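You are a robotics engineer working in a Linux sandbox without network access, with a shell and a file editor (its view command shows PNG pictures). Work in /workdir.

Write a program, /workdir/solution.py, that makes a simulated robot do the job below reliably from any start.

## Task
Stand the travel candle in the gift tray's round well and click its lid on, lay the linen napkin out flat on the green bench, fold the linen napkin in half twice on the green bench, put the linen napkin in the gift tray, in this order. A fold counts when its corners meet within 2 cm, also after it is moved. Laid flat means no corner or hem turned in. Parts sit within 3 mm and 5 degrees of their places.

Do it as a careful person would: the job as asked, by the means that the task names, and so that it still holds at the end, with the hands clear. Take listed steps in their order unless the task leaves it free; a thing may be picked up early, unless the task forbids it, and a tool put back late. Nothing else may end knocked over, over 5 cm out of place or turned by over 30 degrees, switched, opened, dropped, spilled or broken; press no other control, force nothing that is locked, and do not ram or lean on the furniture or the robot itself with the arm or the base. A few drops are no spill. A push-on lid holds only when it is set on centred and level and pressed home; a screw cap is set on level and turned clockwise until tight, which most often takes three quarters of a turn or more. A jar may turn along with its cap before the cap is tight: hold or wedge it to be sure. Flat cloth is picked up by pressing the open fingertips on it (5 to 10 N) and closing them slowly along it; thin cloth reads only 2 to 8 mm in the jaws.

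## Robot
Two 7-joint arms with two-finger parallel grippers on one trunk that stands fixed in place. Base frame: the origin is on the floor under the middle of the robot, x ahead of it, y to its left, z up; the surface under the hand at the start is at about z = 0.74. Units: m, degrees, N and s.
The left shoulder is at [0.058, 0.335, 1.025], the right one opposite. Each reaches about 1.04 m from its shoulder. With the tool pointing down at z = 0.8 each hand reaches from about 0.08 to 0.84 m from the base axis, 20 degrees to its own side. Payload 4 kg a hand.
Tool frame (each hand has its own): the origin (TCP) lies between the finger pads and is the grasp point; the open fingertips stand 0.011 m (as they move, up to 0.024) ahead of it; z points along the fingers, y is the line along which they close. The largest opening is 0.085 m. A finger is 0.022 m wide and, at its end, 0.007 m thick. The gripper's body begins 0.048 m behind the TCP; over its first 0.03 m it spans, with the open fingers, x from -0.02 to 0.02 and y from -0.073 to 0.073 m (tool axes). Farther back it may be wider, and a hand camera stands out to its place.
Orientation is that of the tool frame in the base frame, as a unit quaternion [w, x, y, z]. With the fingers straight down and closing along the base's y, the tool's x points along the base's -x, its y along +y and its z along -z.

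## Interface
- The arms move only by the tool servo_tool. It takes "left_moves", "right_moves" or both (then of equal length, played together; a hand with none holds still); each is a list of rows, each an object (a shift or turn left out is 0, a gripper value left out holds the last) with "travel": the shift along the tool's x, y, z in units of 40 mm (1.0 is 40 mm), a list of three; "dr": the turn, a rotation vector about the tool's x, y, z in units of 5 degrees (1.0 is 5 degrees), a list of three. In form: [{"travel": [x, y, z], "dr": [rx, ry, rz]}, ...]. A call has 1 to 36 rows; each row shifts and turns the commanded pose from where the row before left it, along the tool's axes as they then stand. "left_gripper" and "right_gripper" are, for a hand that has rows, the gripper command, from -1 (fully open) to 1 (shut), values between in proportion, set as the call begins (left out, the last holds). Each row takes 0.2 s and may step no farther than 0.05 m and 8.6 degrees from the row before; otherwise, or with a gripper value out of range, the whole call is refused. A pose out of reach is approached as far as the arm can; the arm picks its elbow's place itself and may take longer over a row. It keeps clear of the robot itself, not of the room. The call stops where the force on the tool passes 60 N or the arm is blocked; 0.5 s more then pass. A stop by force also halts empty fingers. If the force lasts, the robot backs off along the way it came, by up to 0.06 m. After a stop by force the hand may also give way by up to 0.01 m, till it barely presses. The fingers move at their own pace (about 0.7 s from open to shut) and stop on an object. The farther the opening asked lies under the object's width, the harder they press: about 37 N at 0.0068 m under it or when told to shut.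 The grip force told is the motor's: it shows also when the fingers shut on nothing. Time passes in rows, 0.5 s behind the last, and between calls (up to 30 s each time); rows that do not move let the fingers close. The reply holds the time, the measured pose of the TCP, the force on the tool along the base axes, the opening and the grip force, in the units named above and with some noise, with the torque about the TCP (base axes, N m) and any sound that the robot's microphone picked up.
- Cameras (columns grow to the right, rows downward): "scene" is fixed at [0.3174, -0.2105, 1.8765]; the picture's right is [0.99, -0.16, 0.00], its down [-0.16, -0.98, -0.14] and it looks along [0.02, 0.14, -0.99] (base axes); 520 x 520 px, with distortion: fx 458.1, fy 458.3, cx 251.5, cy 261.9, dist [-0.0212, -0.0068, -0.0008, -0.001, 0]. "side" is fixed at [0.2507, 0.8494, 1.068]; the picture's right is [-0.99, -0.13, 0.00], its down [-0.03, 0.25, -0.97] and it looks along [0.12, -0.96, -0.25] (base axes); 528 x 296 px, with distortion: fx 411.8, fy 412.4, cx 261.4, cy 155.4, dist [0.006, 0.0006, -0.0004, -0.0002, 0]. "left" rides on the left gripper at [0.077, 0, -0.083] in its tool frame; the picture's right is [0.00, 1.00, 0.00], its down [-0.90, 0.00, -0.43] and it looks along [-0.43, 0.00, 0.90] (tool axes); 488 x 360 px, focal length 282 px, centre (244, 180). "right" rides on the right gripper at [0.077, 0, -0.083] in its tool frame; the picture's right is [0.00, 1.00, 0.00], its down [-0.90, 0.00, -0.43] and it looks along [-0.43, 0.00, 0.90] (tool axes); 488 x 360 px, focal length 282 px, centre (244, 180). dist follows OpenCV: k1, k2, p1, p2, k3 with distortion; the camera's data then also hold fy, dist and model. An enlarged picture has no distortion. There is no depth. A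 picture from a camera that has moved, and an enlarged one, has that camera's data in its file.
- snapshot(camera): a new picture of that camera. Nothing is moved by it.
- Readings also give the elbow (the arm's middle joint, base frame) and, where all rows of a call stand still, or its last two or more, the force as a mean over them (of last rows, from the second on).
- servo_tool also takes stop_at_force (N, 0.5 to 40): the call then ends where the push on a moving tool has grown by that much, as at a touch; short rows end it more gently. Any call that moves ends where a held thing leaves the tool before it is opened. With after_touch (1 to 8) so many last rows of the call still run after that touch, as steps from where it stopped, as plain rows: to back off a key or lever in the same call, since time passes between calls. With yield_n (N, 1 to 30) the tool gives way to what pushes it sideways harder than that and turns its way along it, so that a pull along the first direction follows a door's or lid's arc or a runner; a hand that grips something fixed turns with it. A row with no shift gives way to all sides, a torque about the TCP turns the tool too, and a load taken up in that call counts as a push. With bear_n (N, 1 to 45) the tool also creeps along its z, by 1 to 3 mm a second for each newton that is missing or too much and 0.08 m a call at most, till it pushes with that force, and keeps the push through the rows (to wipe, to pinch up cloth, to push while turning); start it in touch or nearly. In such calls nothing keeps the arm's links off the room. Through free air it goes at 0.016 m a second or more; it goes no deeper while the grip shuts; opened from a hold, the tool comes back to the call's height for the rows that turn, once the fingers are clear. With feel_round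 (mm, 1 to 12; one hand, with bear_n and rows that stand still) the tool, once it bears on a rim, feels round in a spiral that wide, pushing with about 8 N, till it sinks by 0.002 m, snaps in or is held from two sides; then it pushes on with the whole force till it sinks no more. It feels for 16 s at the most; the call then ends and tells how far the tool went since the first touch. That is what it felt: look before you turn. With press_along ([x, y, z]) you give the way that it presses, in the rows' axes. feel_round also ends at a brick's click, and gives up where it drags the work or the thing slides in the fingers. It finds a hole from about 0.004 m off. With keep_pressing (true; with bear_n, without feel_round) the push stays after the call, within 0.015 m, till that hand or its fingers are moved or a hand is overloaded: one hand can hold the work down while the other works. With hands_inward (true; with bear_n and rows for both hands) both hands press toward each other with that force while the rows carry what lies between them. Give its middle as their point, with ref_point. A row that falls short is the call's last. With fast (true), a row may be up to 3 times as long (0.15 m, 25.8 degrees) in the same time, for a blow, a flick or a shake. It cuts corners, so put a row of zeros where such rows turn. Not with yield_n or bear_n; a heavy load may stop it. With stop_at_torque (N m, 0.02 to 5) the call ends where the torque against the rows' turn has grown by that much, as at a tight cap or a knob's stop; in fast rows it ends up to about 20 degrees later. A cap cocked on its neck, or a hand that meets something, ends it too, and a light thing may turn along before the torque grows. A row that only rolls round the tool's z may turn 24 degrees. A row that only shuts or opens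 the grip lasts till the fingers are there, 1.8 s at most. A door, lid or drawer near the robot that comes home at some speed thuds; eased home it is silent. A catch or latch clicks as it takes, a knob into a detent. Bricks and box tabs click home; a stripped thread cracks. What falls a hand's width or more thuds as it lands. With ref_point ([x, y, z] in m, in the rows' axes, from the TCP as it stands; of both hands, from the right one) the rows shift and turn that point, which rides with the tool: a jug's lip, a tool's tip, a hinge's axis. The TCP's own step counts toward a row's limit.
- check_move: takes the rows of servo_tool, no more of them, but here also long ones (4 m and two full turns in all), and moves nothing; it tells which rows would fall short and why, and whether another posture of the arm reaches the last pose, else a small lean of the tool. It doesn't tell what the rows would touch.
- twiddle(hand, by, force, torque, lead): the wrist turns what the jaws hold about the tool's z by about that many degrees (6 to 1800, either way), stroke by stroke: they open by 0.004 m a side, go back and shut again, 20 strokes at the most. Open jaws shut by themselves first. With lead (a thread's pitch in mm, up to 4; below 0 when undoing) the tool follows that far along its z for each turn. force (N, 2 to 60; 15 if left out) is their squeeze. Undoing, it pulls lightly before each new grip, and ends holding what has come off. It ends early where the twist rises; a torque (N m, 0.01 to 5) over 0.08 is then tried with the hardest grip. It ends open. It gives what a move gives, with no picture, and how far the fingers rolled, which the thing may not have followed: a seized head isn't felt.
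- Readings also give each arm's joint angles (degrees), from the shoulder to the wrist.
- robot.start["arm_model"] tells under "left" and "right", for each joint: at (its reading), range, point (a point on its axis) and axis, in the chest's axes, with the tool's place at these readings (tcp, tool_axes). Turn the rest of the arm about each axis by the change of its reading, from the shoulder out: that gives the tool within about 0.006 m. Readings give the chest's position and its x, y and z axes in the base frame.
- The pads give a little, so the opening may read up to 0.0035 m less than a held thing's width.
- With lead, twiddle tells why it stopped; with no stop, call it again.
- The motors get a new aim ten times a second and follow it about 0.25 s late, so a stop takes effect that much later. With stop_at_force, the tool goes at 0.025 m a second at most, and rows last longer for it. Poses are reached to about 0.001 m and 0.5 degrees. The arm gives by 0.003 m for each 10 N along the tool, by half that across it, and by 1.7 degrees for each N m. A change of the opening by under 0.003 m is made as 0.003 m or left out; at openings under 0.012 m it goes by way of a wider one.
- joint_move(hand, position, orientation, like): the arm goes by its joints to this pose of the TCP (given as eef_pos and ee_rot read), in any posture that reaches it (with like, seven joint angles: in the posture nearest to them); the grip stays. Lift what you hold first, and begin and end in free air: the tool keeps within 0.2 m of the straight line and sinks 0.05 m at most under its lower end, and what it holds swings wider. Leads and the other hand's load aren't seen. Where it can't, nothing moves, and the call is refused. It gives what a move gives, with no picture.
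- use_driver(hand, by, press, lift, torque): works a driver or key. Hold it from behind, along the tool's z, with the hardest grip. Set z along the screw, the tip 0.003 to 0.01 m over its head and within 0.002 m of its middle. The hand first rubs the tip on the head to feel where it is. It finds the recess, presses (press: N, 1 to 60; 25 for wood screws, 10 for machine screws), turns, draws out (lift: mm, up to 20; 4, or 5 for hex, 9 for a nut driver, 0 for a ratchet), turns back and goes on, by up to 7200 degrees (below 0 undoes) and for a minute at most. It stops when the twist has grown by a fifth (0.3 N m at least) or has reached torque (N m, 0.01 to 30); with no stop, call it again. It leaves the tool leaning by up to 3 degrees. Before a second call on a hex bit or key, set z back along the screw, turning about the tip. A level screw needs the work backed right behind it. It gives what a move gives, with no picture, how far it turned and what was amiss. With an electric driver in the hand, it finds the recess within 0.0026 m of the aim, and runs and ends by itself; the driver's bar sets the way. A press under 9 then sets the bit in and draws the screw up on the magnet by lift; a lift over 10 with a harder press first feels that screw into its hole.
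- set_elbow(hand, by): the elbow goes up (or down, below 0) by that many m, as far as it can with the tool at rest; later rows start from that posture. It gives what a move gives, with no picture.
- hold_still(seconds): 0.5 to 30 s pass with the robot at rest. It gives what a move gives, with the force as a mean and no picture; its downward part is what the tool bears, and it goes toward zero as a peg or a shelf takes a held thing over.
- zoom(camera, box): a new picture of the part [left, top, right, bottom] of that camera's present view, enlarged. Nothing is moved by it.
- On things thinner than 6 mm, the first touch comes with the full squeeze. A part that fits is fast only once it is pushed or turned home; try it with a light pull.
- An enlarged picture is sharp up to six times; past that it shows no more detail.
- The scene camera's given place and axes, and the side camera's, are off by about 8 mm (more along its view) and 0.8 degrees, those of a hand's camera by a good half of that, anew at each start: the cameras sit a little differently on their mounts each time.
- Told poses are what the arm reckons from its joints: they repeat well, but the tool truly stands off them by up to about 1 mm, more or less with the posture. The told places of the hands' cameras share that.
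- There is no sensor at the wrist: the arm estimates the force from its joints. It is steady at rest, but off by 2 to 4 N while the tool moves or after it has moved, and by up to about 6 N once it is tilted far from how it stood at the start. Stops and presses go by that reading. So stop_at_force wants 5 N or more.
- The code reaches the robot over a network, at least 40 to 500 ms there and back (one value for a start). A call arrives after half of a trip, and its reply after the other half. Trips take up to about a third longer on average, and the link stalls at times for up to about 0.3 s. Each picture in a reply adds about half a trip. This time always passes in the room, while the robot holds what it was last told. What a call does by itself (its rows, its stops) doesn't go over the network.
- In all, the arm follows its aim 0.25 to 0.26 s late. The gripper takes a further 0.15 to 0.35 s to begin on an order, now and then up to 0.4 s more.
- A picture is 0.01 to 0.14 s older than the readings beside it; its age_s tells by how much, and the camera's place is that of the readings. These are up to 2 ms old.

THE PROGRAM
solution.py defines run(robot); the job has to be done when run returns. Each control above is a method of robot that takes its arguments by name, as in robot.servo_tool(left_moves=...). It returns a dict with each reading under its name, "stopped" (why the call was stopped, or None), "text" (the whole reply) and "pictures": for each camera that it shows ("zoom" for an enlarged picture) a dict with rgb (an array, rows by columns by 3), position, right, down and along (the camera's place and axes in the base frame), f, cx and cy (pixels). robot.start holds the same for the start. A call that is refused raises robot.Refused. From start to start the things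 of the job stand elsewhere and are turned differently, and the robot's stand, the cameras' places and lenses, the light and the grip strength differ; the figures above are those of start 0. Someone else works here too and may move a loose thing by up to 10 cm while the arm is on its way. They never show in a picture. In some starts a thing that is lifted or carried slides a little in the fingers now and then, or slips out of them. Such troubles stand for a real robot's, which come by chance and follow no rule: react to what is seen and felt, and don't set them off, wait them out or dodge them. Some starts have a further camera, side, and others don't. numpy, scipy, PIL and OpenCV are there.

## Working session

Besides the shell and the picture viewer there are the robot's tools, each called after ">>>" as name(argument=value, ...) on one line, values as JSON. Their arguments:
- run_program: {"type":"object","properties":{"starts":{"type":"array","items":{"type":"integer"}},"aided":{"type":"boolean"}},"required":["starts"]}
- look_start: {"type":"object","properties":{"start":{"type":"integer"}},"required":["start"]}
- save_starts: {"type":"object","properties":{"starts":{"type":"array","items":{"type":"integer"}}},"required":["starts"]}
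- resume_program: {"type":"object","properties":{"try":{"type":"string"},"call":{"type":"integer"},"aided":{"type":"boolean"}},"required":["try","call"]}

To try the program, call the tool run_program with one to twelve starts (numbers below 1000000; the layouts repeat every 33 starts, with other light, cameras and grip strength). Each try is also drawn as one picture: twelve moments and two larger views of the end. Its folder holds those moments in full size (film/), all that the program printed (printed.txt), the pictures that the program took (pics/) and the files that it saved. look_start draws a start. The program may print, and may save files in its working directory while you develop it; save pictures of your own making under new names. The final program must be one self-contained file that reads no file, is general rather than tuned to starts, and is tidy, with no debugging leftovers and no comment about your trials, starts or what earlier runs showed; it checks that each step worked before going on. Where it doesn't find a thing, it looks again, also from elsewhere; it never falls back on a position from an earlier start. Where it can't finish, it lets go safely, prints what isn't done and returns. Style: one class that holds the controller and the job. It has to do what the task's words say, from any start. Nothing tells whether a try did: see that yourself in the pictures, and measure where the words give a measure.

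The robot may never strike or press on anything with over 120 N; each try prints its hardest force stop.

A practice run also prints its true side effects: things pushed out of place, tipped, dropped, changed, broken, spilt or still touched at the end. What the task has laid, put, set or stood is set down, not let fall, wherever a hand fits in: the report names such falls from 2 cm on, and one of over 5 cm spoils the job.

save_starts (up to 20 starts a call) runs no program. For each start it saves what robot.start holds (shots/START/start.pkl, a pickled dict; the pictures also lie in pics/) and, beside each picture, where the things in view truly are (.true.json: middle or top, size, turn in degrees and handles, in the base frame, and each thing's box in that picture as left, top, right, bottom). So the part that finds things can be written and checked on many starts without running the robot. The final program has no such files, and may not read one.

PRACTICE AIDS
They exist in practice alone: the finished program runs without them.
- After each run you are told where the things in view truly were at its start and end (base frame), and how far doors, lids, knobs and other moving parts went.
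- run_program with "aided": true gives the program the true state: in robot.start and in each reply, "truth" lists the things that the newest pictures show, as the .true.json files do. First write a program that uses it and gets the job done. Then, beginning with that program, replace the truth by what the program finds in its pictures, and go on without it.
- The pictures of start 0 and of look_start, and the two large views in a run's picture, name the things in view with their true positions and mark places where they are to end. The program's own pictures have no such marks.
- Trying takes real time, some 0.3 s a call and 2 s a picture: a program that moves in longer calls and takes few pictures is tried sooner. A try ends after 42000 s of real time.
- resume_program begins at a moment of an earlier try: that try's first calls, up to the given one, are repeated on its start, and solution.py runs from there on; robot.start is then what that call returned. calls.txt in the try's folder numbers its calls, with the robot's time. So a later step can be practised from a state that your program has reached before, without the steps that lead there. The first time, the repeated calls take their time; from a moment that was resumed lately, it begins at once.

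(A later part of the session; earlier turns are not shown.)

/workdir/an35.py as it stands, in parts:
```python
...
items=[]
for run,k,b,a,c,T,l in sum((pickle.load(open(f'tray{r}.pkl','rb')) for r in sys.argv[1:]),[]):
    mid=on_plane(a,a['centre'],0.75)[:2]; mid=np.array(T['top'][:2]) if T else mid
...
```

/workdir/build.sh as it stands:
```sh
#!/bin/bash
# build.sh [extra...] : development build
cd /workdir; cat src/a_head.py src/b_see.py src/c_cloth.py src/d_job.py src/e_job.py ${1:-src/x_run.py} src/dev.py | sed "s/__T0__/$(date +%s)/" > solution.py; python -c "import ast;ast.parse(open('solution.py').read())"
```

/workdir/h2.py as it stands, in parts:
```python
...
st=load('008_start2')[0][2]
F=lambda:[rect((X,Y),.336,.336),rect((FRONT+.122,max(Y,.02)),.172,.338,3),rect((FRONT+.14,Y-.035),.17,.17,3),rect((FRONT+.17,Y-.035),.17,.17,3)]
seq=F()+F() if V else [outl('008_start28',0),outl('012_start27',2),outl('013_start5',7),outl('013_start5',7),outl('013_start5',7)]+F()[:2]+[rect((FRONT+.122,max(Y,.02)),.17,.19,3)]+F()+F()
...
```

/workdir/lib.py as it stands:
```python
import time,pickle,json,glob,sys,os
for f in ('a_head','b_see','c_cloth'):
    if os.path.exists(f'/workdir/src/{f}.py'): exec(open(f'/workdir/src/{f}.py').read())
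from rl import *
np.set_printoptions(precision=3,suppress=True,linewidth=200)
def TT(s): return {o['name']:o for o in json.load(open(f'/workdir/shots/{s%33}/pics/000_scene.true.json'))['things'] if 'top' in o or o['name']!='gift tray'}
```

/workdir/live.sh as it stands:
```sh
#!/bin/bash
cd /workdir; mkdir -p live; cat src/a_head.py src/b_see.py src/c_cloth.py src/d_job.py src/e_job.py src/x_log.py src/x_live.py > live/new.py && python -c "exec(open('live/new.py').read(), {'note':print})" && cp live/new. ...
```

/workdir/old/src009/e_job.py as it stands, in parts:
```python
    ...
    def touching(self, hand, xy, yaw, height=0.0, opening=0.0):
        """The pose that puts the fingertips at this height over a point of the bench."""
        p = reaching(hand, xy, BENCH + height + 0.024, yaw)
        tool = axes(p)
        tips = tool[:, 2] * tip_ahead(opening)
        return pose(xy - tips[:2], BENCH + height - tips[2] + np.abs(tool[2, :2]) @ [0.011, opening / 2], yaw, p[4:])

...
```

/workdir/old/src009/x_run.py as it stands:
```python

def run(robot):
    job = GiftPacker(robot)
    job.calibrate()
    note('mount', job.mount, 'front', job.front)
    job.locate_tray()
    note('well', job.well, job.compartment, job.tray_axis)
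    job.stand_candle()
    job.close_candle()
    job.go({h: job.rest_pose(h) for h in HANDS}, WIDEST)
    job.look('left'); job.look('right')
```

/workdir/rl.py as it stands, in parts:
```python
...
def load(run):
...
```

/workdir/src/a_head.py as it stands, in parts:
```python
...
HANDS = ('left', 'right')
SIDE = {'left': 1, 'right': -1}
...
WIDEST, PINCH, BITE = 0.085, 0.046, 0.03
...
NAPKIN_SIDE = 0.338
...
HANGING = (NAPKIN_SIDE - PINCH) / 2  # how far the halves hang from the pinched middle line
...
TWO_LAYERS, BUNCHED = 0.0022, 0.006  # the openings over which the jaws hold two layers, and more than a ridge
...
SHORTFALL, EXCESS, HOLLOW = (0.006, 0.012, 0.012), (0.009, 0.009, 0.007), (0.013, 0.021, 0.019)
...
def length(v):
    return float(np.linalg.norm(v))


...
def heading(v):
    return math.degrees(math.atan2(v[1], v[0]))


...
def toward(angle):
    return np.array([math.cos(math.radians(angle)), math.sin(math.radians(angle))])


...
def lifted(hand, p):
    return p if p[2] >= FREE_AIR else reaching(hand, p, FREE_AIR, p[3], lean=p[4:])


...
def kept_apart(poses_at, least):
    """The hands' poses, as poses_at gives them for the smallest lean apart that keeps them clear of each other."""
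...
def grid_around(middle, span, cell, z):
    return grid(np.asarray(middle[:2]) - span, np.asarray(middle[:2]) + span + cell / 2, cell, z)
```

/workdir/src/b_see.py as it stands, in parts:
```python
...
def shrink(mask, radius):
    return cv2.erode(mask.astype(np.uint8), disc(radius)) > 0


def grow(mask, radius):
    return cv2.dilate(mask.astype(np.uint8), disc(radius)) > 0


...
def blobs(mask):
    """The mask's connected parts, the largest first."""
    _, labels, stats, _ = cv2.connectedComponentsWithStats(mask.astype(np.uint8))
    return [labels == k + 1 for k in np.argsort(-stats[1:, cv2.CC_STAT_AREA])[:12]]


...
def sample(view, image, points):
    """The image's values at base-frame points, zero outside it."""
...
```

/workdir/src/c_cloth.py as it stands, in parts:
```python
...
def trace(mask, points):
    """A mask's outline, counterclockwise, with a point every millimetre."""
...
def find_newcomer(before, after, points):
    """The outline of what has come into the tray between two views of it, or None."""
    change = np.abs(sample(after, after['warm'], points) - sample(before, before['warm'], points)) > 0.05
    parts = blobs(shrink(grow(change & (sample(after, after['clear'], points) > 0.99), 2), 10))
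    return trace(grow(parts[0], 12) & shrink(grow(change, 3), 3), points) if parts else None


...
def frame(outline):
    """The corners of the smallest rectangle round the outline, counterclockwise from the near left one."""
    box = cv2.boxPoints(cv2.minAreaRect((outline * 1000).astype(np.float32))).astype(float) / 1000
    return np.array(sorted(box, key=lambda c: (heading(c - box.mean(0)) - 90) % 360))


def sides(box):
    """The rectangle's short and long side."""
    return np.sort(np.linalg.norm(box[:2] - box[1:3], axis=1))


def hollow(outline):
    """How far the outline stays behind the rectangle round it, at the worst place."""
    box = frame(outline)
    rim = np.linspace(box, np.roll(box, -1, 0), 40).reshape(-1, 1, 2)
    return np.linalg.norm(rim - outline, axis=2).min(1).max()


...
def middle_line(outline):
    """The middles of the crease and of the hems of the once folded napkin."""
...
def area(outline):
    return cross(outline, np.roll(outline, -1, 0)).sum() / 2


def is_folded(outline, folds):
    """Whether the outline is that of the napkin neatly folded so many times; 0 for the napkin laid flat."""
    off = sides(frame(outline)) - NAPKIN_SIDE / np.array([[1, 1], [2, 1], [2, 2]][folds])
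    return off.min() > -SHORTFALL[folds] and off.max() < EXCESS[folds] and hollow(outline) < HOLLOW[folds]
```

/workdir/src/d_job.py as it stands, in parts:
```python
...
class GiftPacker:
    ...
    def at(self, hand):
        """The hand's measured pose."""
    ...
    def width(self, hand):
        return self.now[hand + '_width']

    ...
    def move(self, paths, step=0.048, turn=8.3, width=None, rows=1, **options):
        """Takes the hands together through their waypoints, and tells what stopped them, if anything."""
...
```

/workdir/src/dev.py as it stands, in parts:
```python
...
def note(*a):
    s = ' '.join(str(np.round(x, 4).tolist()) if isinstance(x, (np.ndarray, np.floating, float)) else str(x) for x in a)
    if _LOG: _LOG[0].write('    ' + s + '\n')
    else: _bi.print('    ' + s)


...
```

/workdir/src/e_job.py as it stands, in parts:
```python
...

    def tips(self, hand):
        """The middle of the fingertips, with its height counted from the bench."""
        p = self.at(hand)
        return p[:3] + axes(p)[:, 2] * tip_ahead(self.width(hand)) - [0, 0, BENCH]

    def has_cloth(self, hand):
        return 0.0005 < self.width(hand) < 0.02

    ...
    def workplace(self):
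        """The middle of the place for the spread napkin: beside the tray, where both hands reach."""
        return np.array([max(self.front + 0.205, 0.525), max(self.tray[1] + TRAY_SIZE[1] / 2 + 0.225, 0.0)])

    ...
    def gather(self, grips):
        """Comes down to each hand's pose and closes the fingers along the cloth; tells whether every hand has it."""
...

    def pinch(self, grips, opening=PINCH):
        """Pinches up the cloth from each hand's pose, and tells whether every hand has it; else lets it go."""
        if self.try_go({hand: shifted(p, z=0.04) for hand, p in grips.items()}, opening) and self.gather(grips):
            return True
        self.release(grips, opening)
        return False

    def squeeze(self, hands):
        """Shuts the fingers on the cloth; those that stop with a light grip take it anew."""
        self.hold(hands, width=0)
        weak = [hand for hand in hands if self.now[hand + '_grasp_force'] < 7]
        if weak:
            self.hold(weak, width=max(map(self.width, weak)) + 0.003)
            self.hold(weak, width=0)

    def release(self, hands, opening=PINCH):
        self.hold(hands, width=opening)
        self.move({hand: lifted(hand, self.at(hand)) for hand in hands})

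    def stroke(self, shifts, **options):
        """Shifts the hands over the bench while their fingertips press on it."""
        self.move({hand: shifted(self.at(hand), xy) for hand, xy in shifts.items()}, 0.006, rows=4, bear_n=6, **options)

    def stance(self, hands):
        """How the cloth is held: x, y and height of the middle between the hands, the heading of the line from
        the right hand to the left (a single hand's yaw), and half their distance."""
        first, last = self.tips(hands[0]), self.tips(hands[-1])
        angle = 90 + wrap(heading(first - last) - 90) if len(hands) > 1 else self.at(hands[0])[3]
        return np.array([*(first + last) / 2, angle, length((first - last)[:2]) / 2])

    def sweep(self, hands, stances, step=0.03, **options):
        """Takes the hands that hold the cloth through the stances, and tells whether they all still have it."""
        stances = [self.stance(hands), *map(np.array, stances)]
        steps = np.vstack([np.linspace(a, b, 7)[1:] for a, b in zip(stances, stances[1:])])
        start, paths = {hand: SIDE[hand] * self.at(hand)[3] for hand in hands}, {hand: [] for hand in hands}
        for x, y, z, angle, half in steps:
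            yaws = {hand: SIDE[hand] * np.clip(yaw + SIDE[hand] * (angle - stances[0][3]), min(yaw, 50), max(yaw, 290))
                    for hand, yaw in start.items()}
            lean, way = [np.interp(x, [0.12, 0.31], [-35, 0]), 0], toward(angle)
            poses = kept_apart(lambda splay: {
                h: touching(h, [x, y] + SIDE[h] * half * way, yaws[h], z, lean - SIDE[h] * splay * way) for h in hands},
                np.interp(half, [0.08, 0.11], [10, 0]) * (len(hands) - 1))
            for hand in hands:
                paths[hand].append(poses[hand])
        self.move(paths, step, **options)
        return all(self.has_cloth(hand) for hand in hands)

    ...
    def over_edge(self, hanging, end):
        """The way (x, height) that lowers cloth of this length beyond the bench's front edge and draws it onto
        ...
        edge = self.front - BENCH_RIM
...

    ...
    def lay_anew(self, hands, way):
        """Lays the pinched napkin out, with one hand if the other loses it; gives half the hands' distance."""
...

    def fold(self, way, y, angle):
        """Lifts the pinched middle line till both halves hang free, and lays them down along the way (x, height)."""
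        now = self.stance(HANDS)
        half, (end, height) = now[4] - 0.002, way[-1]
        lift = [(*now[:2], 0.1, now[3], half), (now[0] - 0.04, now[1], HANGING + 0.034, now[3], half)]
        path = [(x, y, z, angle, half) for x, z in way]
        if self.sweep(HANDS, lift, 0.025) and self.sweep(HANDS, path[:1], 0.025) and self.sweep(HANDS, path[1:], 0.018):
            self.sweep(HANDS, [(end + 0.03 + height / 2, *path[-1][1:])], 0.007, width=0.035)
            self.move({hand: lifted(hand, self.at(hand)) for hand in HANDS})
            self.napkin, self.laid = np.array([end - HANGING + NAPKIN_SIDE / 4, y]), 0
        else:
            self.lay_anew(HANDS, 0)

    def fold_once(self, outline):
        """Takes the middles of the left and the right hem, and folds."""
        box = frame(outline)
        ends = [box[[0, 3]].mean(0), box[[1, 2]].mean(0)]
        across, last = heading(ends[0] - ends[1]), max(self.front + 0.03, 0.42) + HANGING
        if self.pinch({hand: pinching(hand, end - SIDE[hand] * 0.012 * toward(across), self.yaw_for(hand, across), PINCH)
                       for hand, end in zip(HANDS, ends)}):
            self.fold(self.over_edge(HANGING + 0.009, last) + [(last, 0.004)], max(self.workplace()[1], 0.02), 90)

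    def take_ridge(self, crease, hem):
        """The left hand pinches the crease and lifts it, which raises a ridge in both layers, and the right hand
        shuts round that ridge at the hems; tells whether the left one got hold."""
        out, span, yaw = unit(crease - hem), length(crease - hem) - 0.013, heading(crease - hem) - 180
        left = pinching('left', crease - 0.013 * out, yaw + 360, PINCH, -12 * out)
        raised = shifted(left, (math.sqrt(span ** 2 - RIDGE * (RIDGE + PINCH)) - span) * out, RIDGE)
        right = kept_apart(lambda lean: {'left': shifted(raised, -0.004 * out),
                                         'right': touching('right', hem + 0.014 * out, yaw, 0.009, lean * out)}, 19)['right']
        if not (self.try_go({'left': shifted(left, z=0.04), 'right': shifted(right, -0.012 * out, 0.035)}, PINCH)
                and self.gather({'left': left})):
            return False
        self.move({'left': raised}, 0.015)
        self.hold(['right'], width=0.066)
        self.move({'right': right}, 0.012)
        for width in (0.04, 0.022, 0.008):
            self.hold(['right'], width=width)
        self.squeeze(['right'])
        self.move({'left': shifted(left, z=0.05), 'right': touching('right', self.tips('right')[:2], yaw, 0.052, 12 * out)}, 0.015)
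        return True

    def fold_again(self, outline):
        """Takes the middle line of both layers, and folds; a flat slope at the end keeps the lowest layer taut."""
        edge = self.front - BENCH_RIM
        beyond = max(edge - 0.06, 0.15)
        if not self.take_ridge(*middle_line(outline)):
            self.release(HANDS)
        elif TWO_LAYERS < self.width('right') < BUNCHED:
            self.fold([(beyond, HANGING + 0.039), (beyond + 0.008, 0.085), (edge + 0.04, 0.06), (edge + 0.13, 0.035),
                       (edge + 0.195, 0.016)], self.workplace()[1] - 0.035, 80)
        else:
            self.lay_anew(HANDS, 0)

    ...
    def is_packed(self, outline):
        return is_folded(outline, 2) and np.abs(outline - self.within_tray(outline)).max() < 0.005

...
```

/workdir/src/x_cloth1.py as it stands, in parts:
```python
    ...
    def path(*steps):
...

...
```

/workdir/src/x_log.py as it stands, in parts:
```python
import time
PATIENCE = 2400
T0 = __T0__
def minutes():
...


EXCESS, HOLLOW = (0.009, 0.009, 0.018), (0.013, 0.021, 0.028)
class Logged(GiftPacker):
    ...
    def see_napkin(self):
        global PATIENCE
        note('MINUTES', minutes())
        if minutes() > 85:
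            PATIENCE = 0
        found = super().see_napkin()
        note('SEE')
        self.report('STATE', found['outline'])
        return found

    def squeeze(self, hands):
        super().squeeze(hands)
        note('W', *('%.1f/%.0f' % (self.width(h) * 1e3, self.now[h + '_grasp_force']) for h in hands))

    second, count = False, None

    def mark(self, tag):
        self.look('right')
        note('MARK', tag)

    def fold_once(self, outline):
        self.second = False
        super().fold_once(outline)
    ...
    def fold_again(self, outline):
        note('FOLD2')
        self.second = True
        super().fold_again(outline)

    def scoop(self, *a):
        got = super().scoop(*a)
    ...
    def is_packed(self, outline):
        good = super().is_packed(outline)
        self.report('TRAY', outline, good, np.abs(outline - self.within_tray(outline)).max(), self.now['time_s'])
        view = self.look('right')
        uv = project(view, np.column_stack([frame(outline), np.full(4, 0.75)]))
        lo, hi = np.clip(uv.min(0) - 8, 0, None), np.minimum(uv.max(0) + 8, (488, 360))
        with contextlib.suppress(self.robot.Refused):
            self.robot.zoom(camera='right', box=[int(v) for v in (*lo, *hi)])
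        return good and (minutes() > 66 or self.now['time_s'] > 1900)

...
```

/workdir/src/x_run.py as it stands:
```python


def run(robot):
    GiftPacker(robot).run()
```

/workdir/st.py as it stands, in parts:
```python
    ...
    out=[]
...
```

View /workdir/v/m.png

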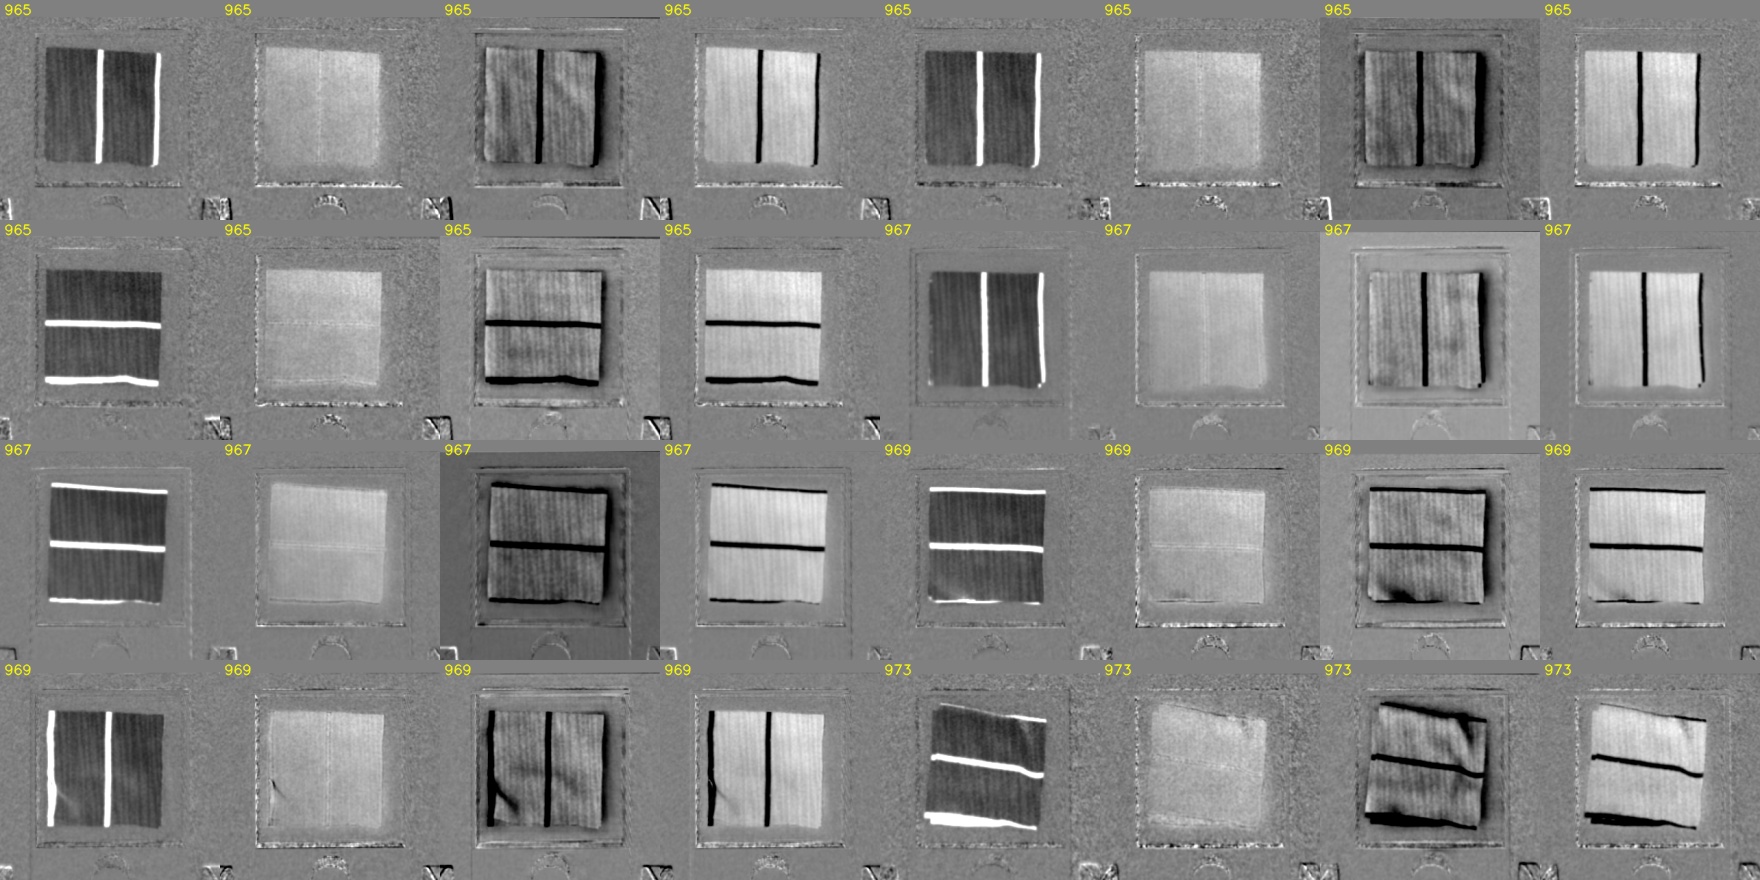

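```bash
cd /workdir; python - <<'E'
import re
p='src/c_cloth.py'; s=open(p).read()
s=s.replace("""    change = np.abs(sample(after, after['warm'], points) - sample(before, before['warm'], points)) > 0.05
""","""    change = np.abs(np.subtract(*(sample(v, v['warm'] - v['blue'], points) for v in (before, after)))) > 0.055
""")
open(p,'w').write(s)
E
./build.sh src/x_run.py; cat fake.py | head -8; python - <<'E'
import sys; sys.path.insert(0,'/workdir')
from cv import *
from fake import G
for run,k,b,a,c,T,l in pickle.load(open('tray025.pkl','rb')):
    pts=grid_around(T['top'],0.16,0.001,0.75); o=G['find_newcomer'](b,a,pts)
    print(run[-3:],'g%.0f'%(max(length(p-q) for p in c for q in c)*1e3),np.round(sides(frame(o))*1e3),'h%.0f'%(hollow(o)*1e3),'fill %.3f'%(area(o)/np.prod(sides(frame(o)))))
E
```

```text
# dry run: replays a recorded run's pictures with a perfect robot, to catch coding errors
import sys,pickle,numpy as np
from rl import *
from scipy.spatial.transform import Rotation
src=open('solution.py').read(); G={}; exec(src,G)
class Fake:
    Refused=type('Refused',(Exception,),{})
    def __init__(s,start): s.start=start; s.r=dict(start); s.r['pictures']={}; s.r['stopped']=None; s.r['text']=''
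962 g18 [179. 191.] h18 fill 0.883
962 g12 [174. 189.] h14 fill 0.907
965 g8 [176. 197.] h25 fill 0.860
965 g8 [179. 189.] h20 fill 0.880
965 g8 [179. 194.] h21 fill 0.871
967 g9 [176. 177.] h12 fill 0.926
967 g12 [174. 185.] h13 fill 0.910
969 g18 [174. 199.] h19 fill 0.857
969 g15 [174. 187.] h12 fill 0.903
973 g23 [187. 190.] h27 fill 0.850
983 g56 [170. 190.] h21 fill 0.903
985 g27 [184. 205.] h43 fill 0.838
985 g44 [191. 192.] h23 fill 0.887
988 g9 [173. 191.] h17 fill 0.902
988 g25 [188. 194.] h23 fill 0.860
```

```bash
cd /workdir; cat > an37.py <<'E'
import sys
from cv import *
def fn(before,after,points,th,wb,g0,hull):
    d=np.subtract(*(sample(v,v['warm']-wb*v['blue'],points) for v in (before,after)))
    change=np.abs(d)>th
    parts = blobs(shrink(grow(change & (sample(after, after['clear'], points) > 0.99), 2), 10))
    m=grow(parts[0], 12) & shrink(grow(change, 3), 3)
    if hull:
        m=cv2.fillConvexPoly(np.zeros(m.shape,np.uint8),cv2.convexHull(cv2.findNonZero(m.astype(np.uint8))),1)
    return trace(m,points)
for run,k,b,a,c,T,l in sum((pickle.load(open(f'tray{r}.pkl','rb')) for r in sys.argv[1:]),[]):
    pts=grid_around(T['top'],0.16,0.001,0.75); s=''
    for o in ((0.05,0,0,0),(0.05,0,0,1),(0.04,0,0,0),(0.035,0,0,0),(0.06,0.4,0,0),(0.05,0.3,0,0),(0.08,1,0,0)):
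        o=fn(b,a,pts,*o); s+=' | %d %d h%2.0f'%(*np.round(sides(frame(o))*1e3),hollow(o)*1e3)
    print(run[-3:],'g%2.0f'%(max(length(p-q) for p in c for q in c)*1e3),s)
E
python an37.py 025
```

```text
962 g18  | 170 175 h10 | 170 176 h10 | 173 176 h11 | 177 177 h12 | 171 175 h10 | 174 177 h12 | 174 176 h11
962 g12  | 171 171 h 9 | 171 172 h 9 | 171 174 h 9 | 172 180 h11 | 170 173 h 9 | 170 178 h10 | 170 178 h10
965 g 8  | 167 173 h12 | 169 172 h10 | 170 177 h12 | 171 180 h13 | 167 176 h11 | 169 179 h13 | 169 182 h21
965 g 8  | 170 174 h11 | 170 175 h11 | 175 177 h15 | 176 178 h16 | 171 172 h12 | 173 175 h13 | 170 174 h13
965 g 8  | 169 170 h 5 | 170 171 h 6 | 170 177 h 8 | 174 179 h11 | 169 173 h 6 | 170 177 h 7 | 169 178 h 8
967 g 9  | 170 171 h11 | 170 171 h11 | 170 173 h10 | 171 174 h 8 | 171 171 h10 | 170 173 h10 | 170 175 h11
967 g12  | 170 175 h 8 | 172 176 h 8 | 172 175 h 8 | 174 175 h 9 | 171 175 h 8 | 172 175 h 9 | 172 174 h 9
969 g18  | 169 172 h34 | 170 173 h33 | 169 173 h28 | 173 175 h12 | 169 171 h33 | 169 175 h30 | 167 178 h31
969 g15  | 169 171 h48 | 170 172 h42 | 170 174 h47 | 170 177 h45 | 169 175 h47 | 169 178 h46 | 169 181 h49
973 g23  | 171 180 h14 | 172 181 h14 | 174 182 h17 | 178 184 h20 | 176 180 h18 | 177 183 h20 | 177 180 h19
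983 g56  | 168 174 h13 | 169 175 h14 | 168 180 h16 | 169 186 h21 | 167 177 h15 | 168 184 h20 | 168 183 h21
985 g27  | 168 187 h24 | 169 187 h24 | 172 187 h25 | 178 188 h28 | 170 187 h23 | 176 188 h26 | 175 187 h30
985 g44  | 170 187 h22 | 171 187 h20 | 174 189 h17 | 176 189 h10 | 171 187 h21 | 173 189 h20 | 173 188 h23
988 g 9  | 169 172 h 8 | 170 173 h 9 | 169 177 h 9 | 170 180 h11 | 169 173 h 8 | 170 179 h10 | 170 180 h11
988 g25  | 170 190 h26 | 171 191 h26 | 175 191 h27 | 179 192 h25 | 171 190 h27 | 175 191 h25 | 175 186 h23
```

```bash
cd /workdir; cp old/c_cloth_025.py src/c_cloth.py; python - <<'E'
p='src/c_cloth.py'; s=open(p).read()
a=s.index("def is_folded(")
s=s[:a]+'''def has_size(outline, folds):
    """Whether the outline is as long and wide as the napkin folded so many times; 0 for the napkin laid flat."""
    off = sides(frame(outline)) - NAPKIN_SIDE / np.array([[1, 1], [2, 1], [2, 2]][folds])
    return off.min() > -SHORTFALL[folds] and off.max() < EXCESS[folds]


def is_folded(outline, folds):
    return has_size(outline, folds) and hollow(outline) < HOLLOW[folds]

'''
open(p,'w').write(s)

p='src/e_job.py'; s=open(p).read()
def rep(a,b):
    global s
    assert s.count(a)==1,a
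    s=s.replace(a,b)
rep("return is_folded(outline, 2) and np.abs(outline - self.within_tray","return has_size(outline, 2) and np.abs(outline - self.within_tray")
rep('''        the right hand to the left (a single hand's yaw), and half their distance."""''',
    '''        the right hand to the left (a single hand's yaw), half their distance, and the slope of that line."""''')
rep('''        return np.array([*(first + last) / 2, angle, length((first - last)[:2]) / 2])''',
    '''        slope = heading([length((first - last)[:2]), (first - last)[2]])
        return np.array([*(first + last) / 2, angle, length(first - last) / 2, slope])''')
rep('''        """Takes the hands that hold the cloth through the stances, and tells whether they all still have it."""
        stances = [self.stance(hands), *map(np.array, stances)]''',
'''        """Takes the hands that hold the cloth through the stances, which are level unless they name a slope;
        tells whether they all still have it."""
        stances = [self.stance(hands), *(np.append(stance, 0)[:6] for stance in stances)]''')
rep('''        for x, y, z, angle, half in steps:''','''        for x, y, z, angle, half, slope in steps:''')
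rep('''            lean, way = [np.interp(x, [0.12, 0.31], [-35, 0]), 0], toward(angle)
            poses = kept_apart(lambda splay: {
                h: touching(h, [x, y] + SIDE[h] * half * way, yaws[h], z, lean - SIDE[h] * splay * way) for h in hands},
                np.interp(half, [0.08, 0.11], [10, 0]) * (len(hands) - 1))''',
'''            way, (out, up) = toward(angle), half * toward(slope)
            lean = [np.interp(x, [0.12, 0.31], [-35, 0]), 0] + self.twist * way
            poses = kept_apart(lambda splay: {
                h: touching(h, [x, y] + SIDE[h] * out * way, yaws[h], z + SIDE[h] * up, lean - SIDE[h] * splay * way)
                for h in hands}, np.interp(half, [0.08, 0.11], [10, 0]) * (len(hands) - 1))''')
rep('''    def tips(self, hand):''','''    twist = 0

    def tips(self, hand):''')
rep('''    def fold(self, way, y, angle):
        """Lifts the pinched middle line till both halves hang free, and lays them down along the way (x, height)."""
        now = self.stance(HANDS)
        half, (end, height) = now[4] - 0.002, way[-1]
        lift = [(*now[:2], 0.1, now[3], half), (now[0] - 0.04, now[1], HANGING + 0.034, now[3], half)]
        path = [(x, y, z, angle, half) for x, z in way]
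''','''    def fold(self, way, y):
        """Lifts the pinched middle line till both halves hang free, and lays them down along the way, which gives
        x, height, heading and slope of the line between the hands."""
        now = self.stance(HANDS)
        half, (end, height) = now[4] - 0.002, way[-1][:2]
        lift = [(*now[:2], 0.1, now[3], half), (now[0] - 0.04, now[1], HANGING + 0.034, now[3], half, way[0][3])]
        path = [(x, y, z, angle, half, slope) for x, z, angle, slope in way]
''')
rep('''            self.fold(self.over_edge(HANGING + 0.009, last) + [(last, 0.004)], max(self.workplace()[1], 0.02), 90)''',
'''            way = self.over_edge(HANGING + 0.009, last) + [(last, 0.004)]
            self.fold([(x, z, 90, 0) for x, z in way], max(self.workplace()[1], 0.02))''')
rep('''length(crease - hem) - 0.013, heading''','''length(crease - hem) - 0.004, heading''')
rep('''crease - 0.013 * out, yaw + 360''','''crease - 0.004 * out, yaw + 360''')
rep('''                and self.gather({'left': left})):
            return False
''','''                and self.gather({'left': left}) and self.width('left') > TWO_LAYERS):
            return False
''')
rep('''shuts round that ridge at the hems; tells whether the left one got hold."""''','''shuts round that ridge at the hems; tells whether the left one got both layers."""''')
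rep('''        """Takes the middle line of both layers, and folds; a flat slope at the end keeps the lowest layer taut."""''',
'''        """Takes the middle line of both layers, and folds. All four layers are lowered beyond the bench's front edge
        and drawn low over it, so that each is pulled straight by its own weight. The right hand, which holds
        deeper in the ridge, keeps a little behind the left one."""''')
rep('''        if not self.take_ridge(*middle_line(outline)):
            self.release(HANDS)
''','''        if not self.take_ridge(*middle_line(outline)):
            if self.has_cloth('left'):
                self.stroke({'left': (0, 0)}, width=PINCH)
            self.release(HANDS)
''')
rep('''            self.fold([(beyond, HANGING + 0.039), (beyond + 0.008, 0.085), (edge + 0.04, 0.06), (edge + 0.13, 0.035),
                       (edge + 0.195, 0.016)], self.workplace()[1] - 0.035, 80)''',
'''            self.fold([(beyond, HANGING + 0.039, 90, 10), (beyond, 0.035, 90, 10), (edge, 0.02, 84, 4),
                       (edge + 0.035, 0.016, 80, 0), (edge + 0.195, 0.016, 80, 0)], self.workplace()[1] - 0.035)''')
open(p,'w').write(s)

p='src/x_log.py'; s=open(p).read()
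a=s.index("    def fold(self, way, y, angle):"); b=s.index("    def pinch(self, grips")
s=s[:a]+'''    def fold(self, way, y):
        note('W lifted', *('%.1f' % (self.width(h) * 1e3) for h in HANDS))
        if not self.second:
            return super().fold(way, y)
        self.count = int(self.now['time_s'] * 10) if self.count is None else self.count + 1
        self.mark('lifted')
        now = self.stance(HANDS)
        half, (end, height) = now[4] - 0.002, way[-1][:2]
        order = ['ABCD', 'BDAC', 'CADB', 'DCBA'][self.count % 4]
        ok = True
        for k, name in enumerate(order):
            self.twist = -12 * (name in 'CD')
            path = [(x, y, z, angle if name in 'BC' else 80, half, slope * (name in 'BC')) for x, z, angle, slope in way]
            now = self.stance(HANDS)
            lift = [(now[0] - 0.04 * (k > 0), now[1], 0.1, now[3], half), (now[0] - 0.04 - 0.06 * (k > 0), now[1], HANGING + 0.034, now[3], half, path[0][5])]
            ok = ok and self.sweep(HANDS, lift, 0.025) and self.sweep(HANDS, path[:1], 0.025)
            ok = ok and self.sweep(HANDS, path[1:2], 0.018)
            self.mark('hanging')
            ok = ok and self.sweep(HANDS, path[2:], 0.018)
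            self.mark('pass%d%s' % (k, name))
        if ok:
            self.sweep(HANDS, [(end + 0.03 + height / 2, *path[-1][1:])], 0.007, width=0.035)
            self.twist = 0
            self.move({hand: lifted(hand, self.at(hand)) for hand in HANDS})
            self.napkin, self.laid = np.array([end - HANGING + NAPKIN_SIDE / 4, y]), 0
        else:
            self.twist = 0
            self.lay_anew(HANDS, 0)

    def squeeze(self, hands):
        super().squeeze(hands)
        note('W', *('%.1f/%.0f' % (self.width(h) * 1e3, self.now[h + '_grasp_force']) for h in hands))
        if self.second and list(hands) == ['left']:
            self.mark('pinched')

    def hold(self, hands, rows=1, **options):
        stopped = super().hold(hands, rows, **options)
        if options.get('width') == 0.066:
            self.mark('tent')
        return stopped

'''+s[b:]
a=s.index("    def squeeze(self, hands):"); b=s.index("    second, count")
s=s[:a]+s[b:]
s=s.replace("        super().fold_again(outline)\n","        super().fold_again(outline)\n        self.second = False\n")
s=s.replace("PATIENCE = 2400","PATIENCE = 1300").replace("minutes() > 85","minutes() > 50")
s=s.replace("return good and (minutes() > 66 or self.now['time_s'] > 1900)","return minutes() > 36 or self.now['time_s'] > 950")
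open(p,'w').write(s)
E
./build.sh src/x_log.py; sed -i 's/,rect((FRONT+.17,Y-.035),.17,.17,3)\]/]/' h2.py; python h2.py .204 -.335 1 1 2>&1 | cut -c1-200 | sed -n '12,75p'
```

```text
{'left': 2, 'right': 2, 'bear_n': 8, 'leftG': 0.88, 'rightG': 0.88} [  0.524   0.156   0.767 270.      0.      0.   ] [   0.524   -0.155    0.767 -270.       0.      -0.   ] gap 0.186
{'left': 1, 'right': 1, 'leftG': 1.0, 'rightG': 1.0} [  0.524   0.156   0.767 270.      0.      0.   ] [   0.524   -0.155    0.767 -270.       0.      -0.   ] gap 0.186
    W 4.0/20 4.0/20
    W lifted 4.0 4.0
{'left': 8, 'right': 8} [  0.484   0.154   0.944 270.      0.      0.   ] [   0.484   -0.153    0.944 -270.       0.      -0.   ] gap 0.182
{'left': 13, 'right': 13} [  0.162   0.173   0.946 270.    -29.474  -0.   ] [   0.162   -0.133    0.946 -270.     -29.474   -0.   ] gap 0.182
{'left': 27, 'right': 27} [  0.566   0.173   0.768 270.      0.     -0.   ] [   0.566   -0.133    0.768 -270.       0.       0.   ] gap 0.182
{'left': 5, 'right': 5, 'leftG': 0.18, 'rightG': 0.18} [  0.598   0.173   0.768 270.      0.     -0.   ] [   0.598   -0.133    0.768 -270.       0.       0.   ] gap 0.182
{'left': 3, 'right': 3} [  0.598   0.173   0.89  270.      0.     -0.   ] [   0.598   -0.133    0.89  -270.       0.       0.   ] gap 0.182
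    MINUTES 0.0189
    SEE
    STATE [172, 338] h2 a0.057 None None []
    FOLD2
{'left': 2, 'right': 2, 'leftG': -0.08, 'rightG': -0.08} [  0.402   0.024   0.809 182.99  -11.984  -0.626] [   0.235    0.015    0.811 -177.01    18.974    0.991] gap 0.079
{'left': 2} [  0.402   0.024   0.775 182.99  -11.984  -0.626] gap 0.086
{'left': 1} [  0.402   0.024   0.769 182.99  -11.984  -0.626] gap 0.088
{'left': 6, 'bear_n': 8} [  0.402   0.024   0.769 182.99  -11.984  -0.626] gap 0.088
{'left': 2, 'bear_n': 8, 'leftG': 0.88} [  0.402   0.024   0.769 182.99  -11.984  -0.626] gap 0.088
{'left': 1, 'leftG': 1.0} [  0.402   0.024   0.769 182.99  -11.984  -0.626] gap 0.088
    W 4.0/20
    MARK pinched
{'left': 7} [  0.365   0.022   0.854 182.99  -11.984  -0.626] gap 0.046
{'right': 1, 'rightG': -0.55} [   0.235    0.015    0.811 -177.01    18.974    0.991] gap 0.046
    MARK tent
{'right': 4} [   0.247    0.016    0.776 -177.01    18.974    0.991] gap 0.037
{'right': 1, 'rightG': 0.06} [   0.247    0.016    0.776 -177.01    18.974    0.991] gap 0.037
{'right': 1, 'rightG': 0.48} [   0.247    0.016    0.776 -177.01    18.974    0.991] gap 0.037
{'right': 1, 'rightG': 0.81} [   0.247    0.016    0.776 -177.01    18.974    0.991] gap 0.037
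{'right': 1, 'rightG': 1.0} [   0.247    0.016    0.776 -177.01    18.974    0.991] gap 0.037
    W 4.0/20
{'left': 4, 'right': 4} [  0.402   0.024   0.819 182.99  -11.984  -0.626] [   0.249    0.016    0.818 -177.01    11.984    0.626] gap 0.051
    W lifted 4.0 4.0
    MARK lifted
{'left': 8, 'right': 8} [  0.365   0.024   0.959 182.99  -26.437  -1.147] [   0.22     0.016    0.934 -177.01    -6.465   -0.104] gap 0.030
{'left': 14, 'right': 14} [  0.162   0.043   0.961 270.    -29.474 -22.   ] [  0.162  -0.102   0.935 -90.    -29.474  -2.   ] gap 0.028
{'left': 9, 'right': 9} [  0.162   0.043   0.811 269.999 -29.474 -22.   ] [  0.162  -0.102   0.785 -90.001 -29.474  -2.   ] gap 0.028
    MARK hanging
{'left': 14, 'right': 14} [  0.399   0.043   0.783 259.999  -3.82  -21.666] [   0.373   -0.102    0.781 -100.001   -0.347   -1.97 ] gap 0.038
    MARK pass0C
{'left': 9, 'right': 9} [  0.3     0.039   0.946 259.999  -6.341  -9.848] [   0.274   -0.107    0.946 -100.001   -2.868    9.848] gap 0.037
{'left': 6, 'right': 6} [  0.175   0.038   0.948 259.999 -31.21   -9.848] [   0.149   -0.106    0.947 -100.001  -27.737    9.848] gap 0.034
{'left': 9, 'right': 9} [  0.175   0.038   0.798 259.998 -31.21   -9.848] [   0.149   -0.106    0.797 -100.002  -27.737    9.848] gap 0.034
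    MARK hanging
{'left': 13, 'right': 13} [  0.398   0.039   0.782 259.998  -1.736  -9.848] [   0.372   -0.107    0.782 -100.002    1.736    9.848] gap 0.038
    MARK pass1A
{'left': 9, 'right': 9} [  0.301   0.043   0.947 259.998  -8.426 -21.666] [   0.275   -0.102    0.945 -100.002   -4.953   -1.97 ] gap 0.038
{'left': 6, 'right': 6} [  0.175   0.043   0.949 259.998 -33.294 -21.666] [   0.15    -0.102    0.948 -100.002  -29.821   -1.97 ] gap 0.032
{'left': 9, 'right': 9} [  0.175   0.043   0.799 259.997 -33.294 -21.666] [   0.15    -0.102    0.798 -100.003  -29.821   -1.97 ] gap 0.032
    MARK hanging
{'left': 13, 'right': 13} [  0.399   0.043   0.783 259.996  -3.82  -21.666] [   0.373   -0.102    0.781 -100.004   -0.347   -1.97 ] gap 0.038
    MARK pass2D
{'left': 9, 'right': 9} [  0.3     0.038   0.958 259.996  -6.341  -9.848] [   0.274   -0.106    0.934 -100.004   -2.868    9.848] gap 0.037
{'left': 6, 'right': 6} [  0.162   0.038   0.96  269.996 -29.474 -10.   ] [  0.162  -0.106   0.936 -90.004 -29.474  10.   ] gap 0.034
{'left': 9, 'right': 9} [  0.162   0.038   0.81  269.996 -29.474 -10.   ] [  0.162  -0.106   0.786 -90.004 -29.474  10.   ] gap 0.034
    MARK hanging
{'left': 14, 'right': 14} [  0.398   0.039   0.782 259.996  -1.736  -9.848] [   0.372   -0.107    0.782 -100.004    1.736    9.848] gap 0.038
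    MARK pass3B
{'left': 6, 'right': 6, 'leftG': 0.18, 'rightG': 0.18} [  0.436   0.039   0.782 259.996  -1.736  -9.848] [   0.41    -0.107    0.782 -100.004    1.736    9.848] gap 0.038
{'left': 3, 'right': 3} [  0.436   0.039   0.89  259.996  -1.736  -9.848] [   0.41    -0.107    0.89  -100.004    1.736    9.848] gap 0.038
    MINUTES 0.0209
    SEE
    STATE [170, 170] h2 a0.028 None None []
{'right': 1, 'rightG': -1.0} [   0.398   -0.335    1.    -180.      10.       0.   ] gap 0.559
{'right': 2, 'rightG': 0.08} [  0.419  -0.03    0.808 -86.987  -3.495  -0.184] gap 0.307
```

```bash
cd /workdir; python h2.py .454 -.185 0 1 2>&1 | cut -c1-100 | grep -v MINUTES | tr '\n' ';' | tr -s ' ' | cut -c1-1800; ./build.sh src/x_log.py
```

```text
 mount {'left': array([0., 0., 0., 0., 0., 0.]), 'right': array([0., 0., 0., 0., 0., 0.])} front ; lid at 0 well [0.534, -0.185]; VARIANT 0.454 tray [0.645, -0.185] [-1.0, 0.0]; SEE; STATE [146, 241] h62 a0.024 None None []; CHOICE 0 0 (0,F,90); W 4.0/20; half 0; SEE; STATE [268, 302] h35 a0.070 None None []; CHOICE 0 0 (1,F,-175); W 4.0/20 4.0/20; half 0.1598; SEE; STATE [338, 340] h29 a0.110 None None []; DRAW 0; SEE; STATE [338, 340] h29 a0.110 None None []; IRON x 3; SEE; STATE [338, 340] h29 a0.110 None None []; CHOICE 0 0 (1,F,-176); W 4.0/20 4.0/20; half 0.1776; SEE; STATE [334, 334] h1 a0.112 None None []; FLAT ; W 4.0/20 4.0/20; W lifted 4.0 4.0; SEE; STATE [172, 338] h2 a0.057 None None []; FOLD2; W 4.0/20; MARK pinched; MARK tent; W 4.0/20; W lifted 4.0 4.0; MARK lifted; MARK hanging; MARK pass0A; MARK hanging; MARK pass1B; MARK hanging; MARK pass2C; MARK hanging; MARK pass3D; SEE; STATE [170, 190] h2 a0.032 None None []; FIX unfold; W 4.0/20; half 0; SEE; STATE [334, 334] h1 a0.112 None None []; FLAT ; W 4.0/20 4.0/20; W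 lifted 4.0 4.0; SEE; STATE [172, 338] h2 a0.057 None None []; FOLD2; W 4.0/20; MARK pinched; MARK tent; W 4.0/20; W lifted 4.0 4.0; MARK lifted; MARK hanging; MARK pass0B; MARK hanging; MARK pass1D; MARK hanging; MARK pass2A; MARK hanging; MARK pass3C; SEE; STATE [170, 170] h2 a0.028 None None []; W 4.0/20; MARK scooped; W scoop True; MARK drawn; TRAY [168, 168] h1 a0.028 None None [] True 0.0 174.0; FIX unfold; W 4.0/20; half 0; SEE; STATE [334, 334] h1 a0.112 None None []; FLAT ; W 4.0/20 4.0/20; W lifted 4.0 4.0; SEE; STATE [172, 338] h2 a0.057 None None []; FOLD2; W 4.0/20; MARK pinched; MARK tent; W 4.0/20; W lifted 4.0 4.0; MARK lifted; MARK hanging; MARK pass0C; MARK hanging; MARK pass1A; MARK hanging; MARK pass2D; MARK hanging; MARK 
```

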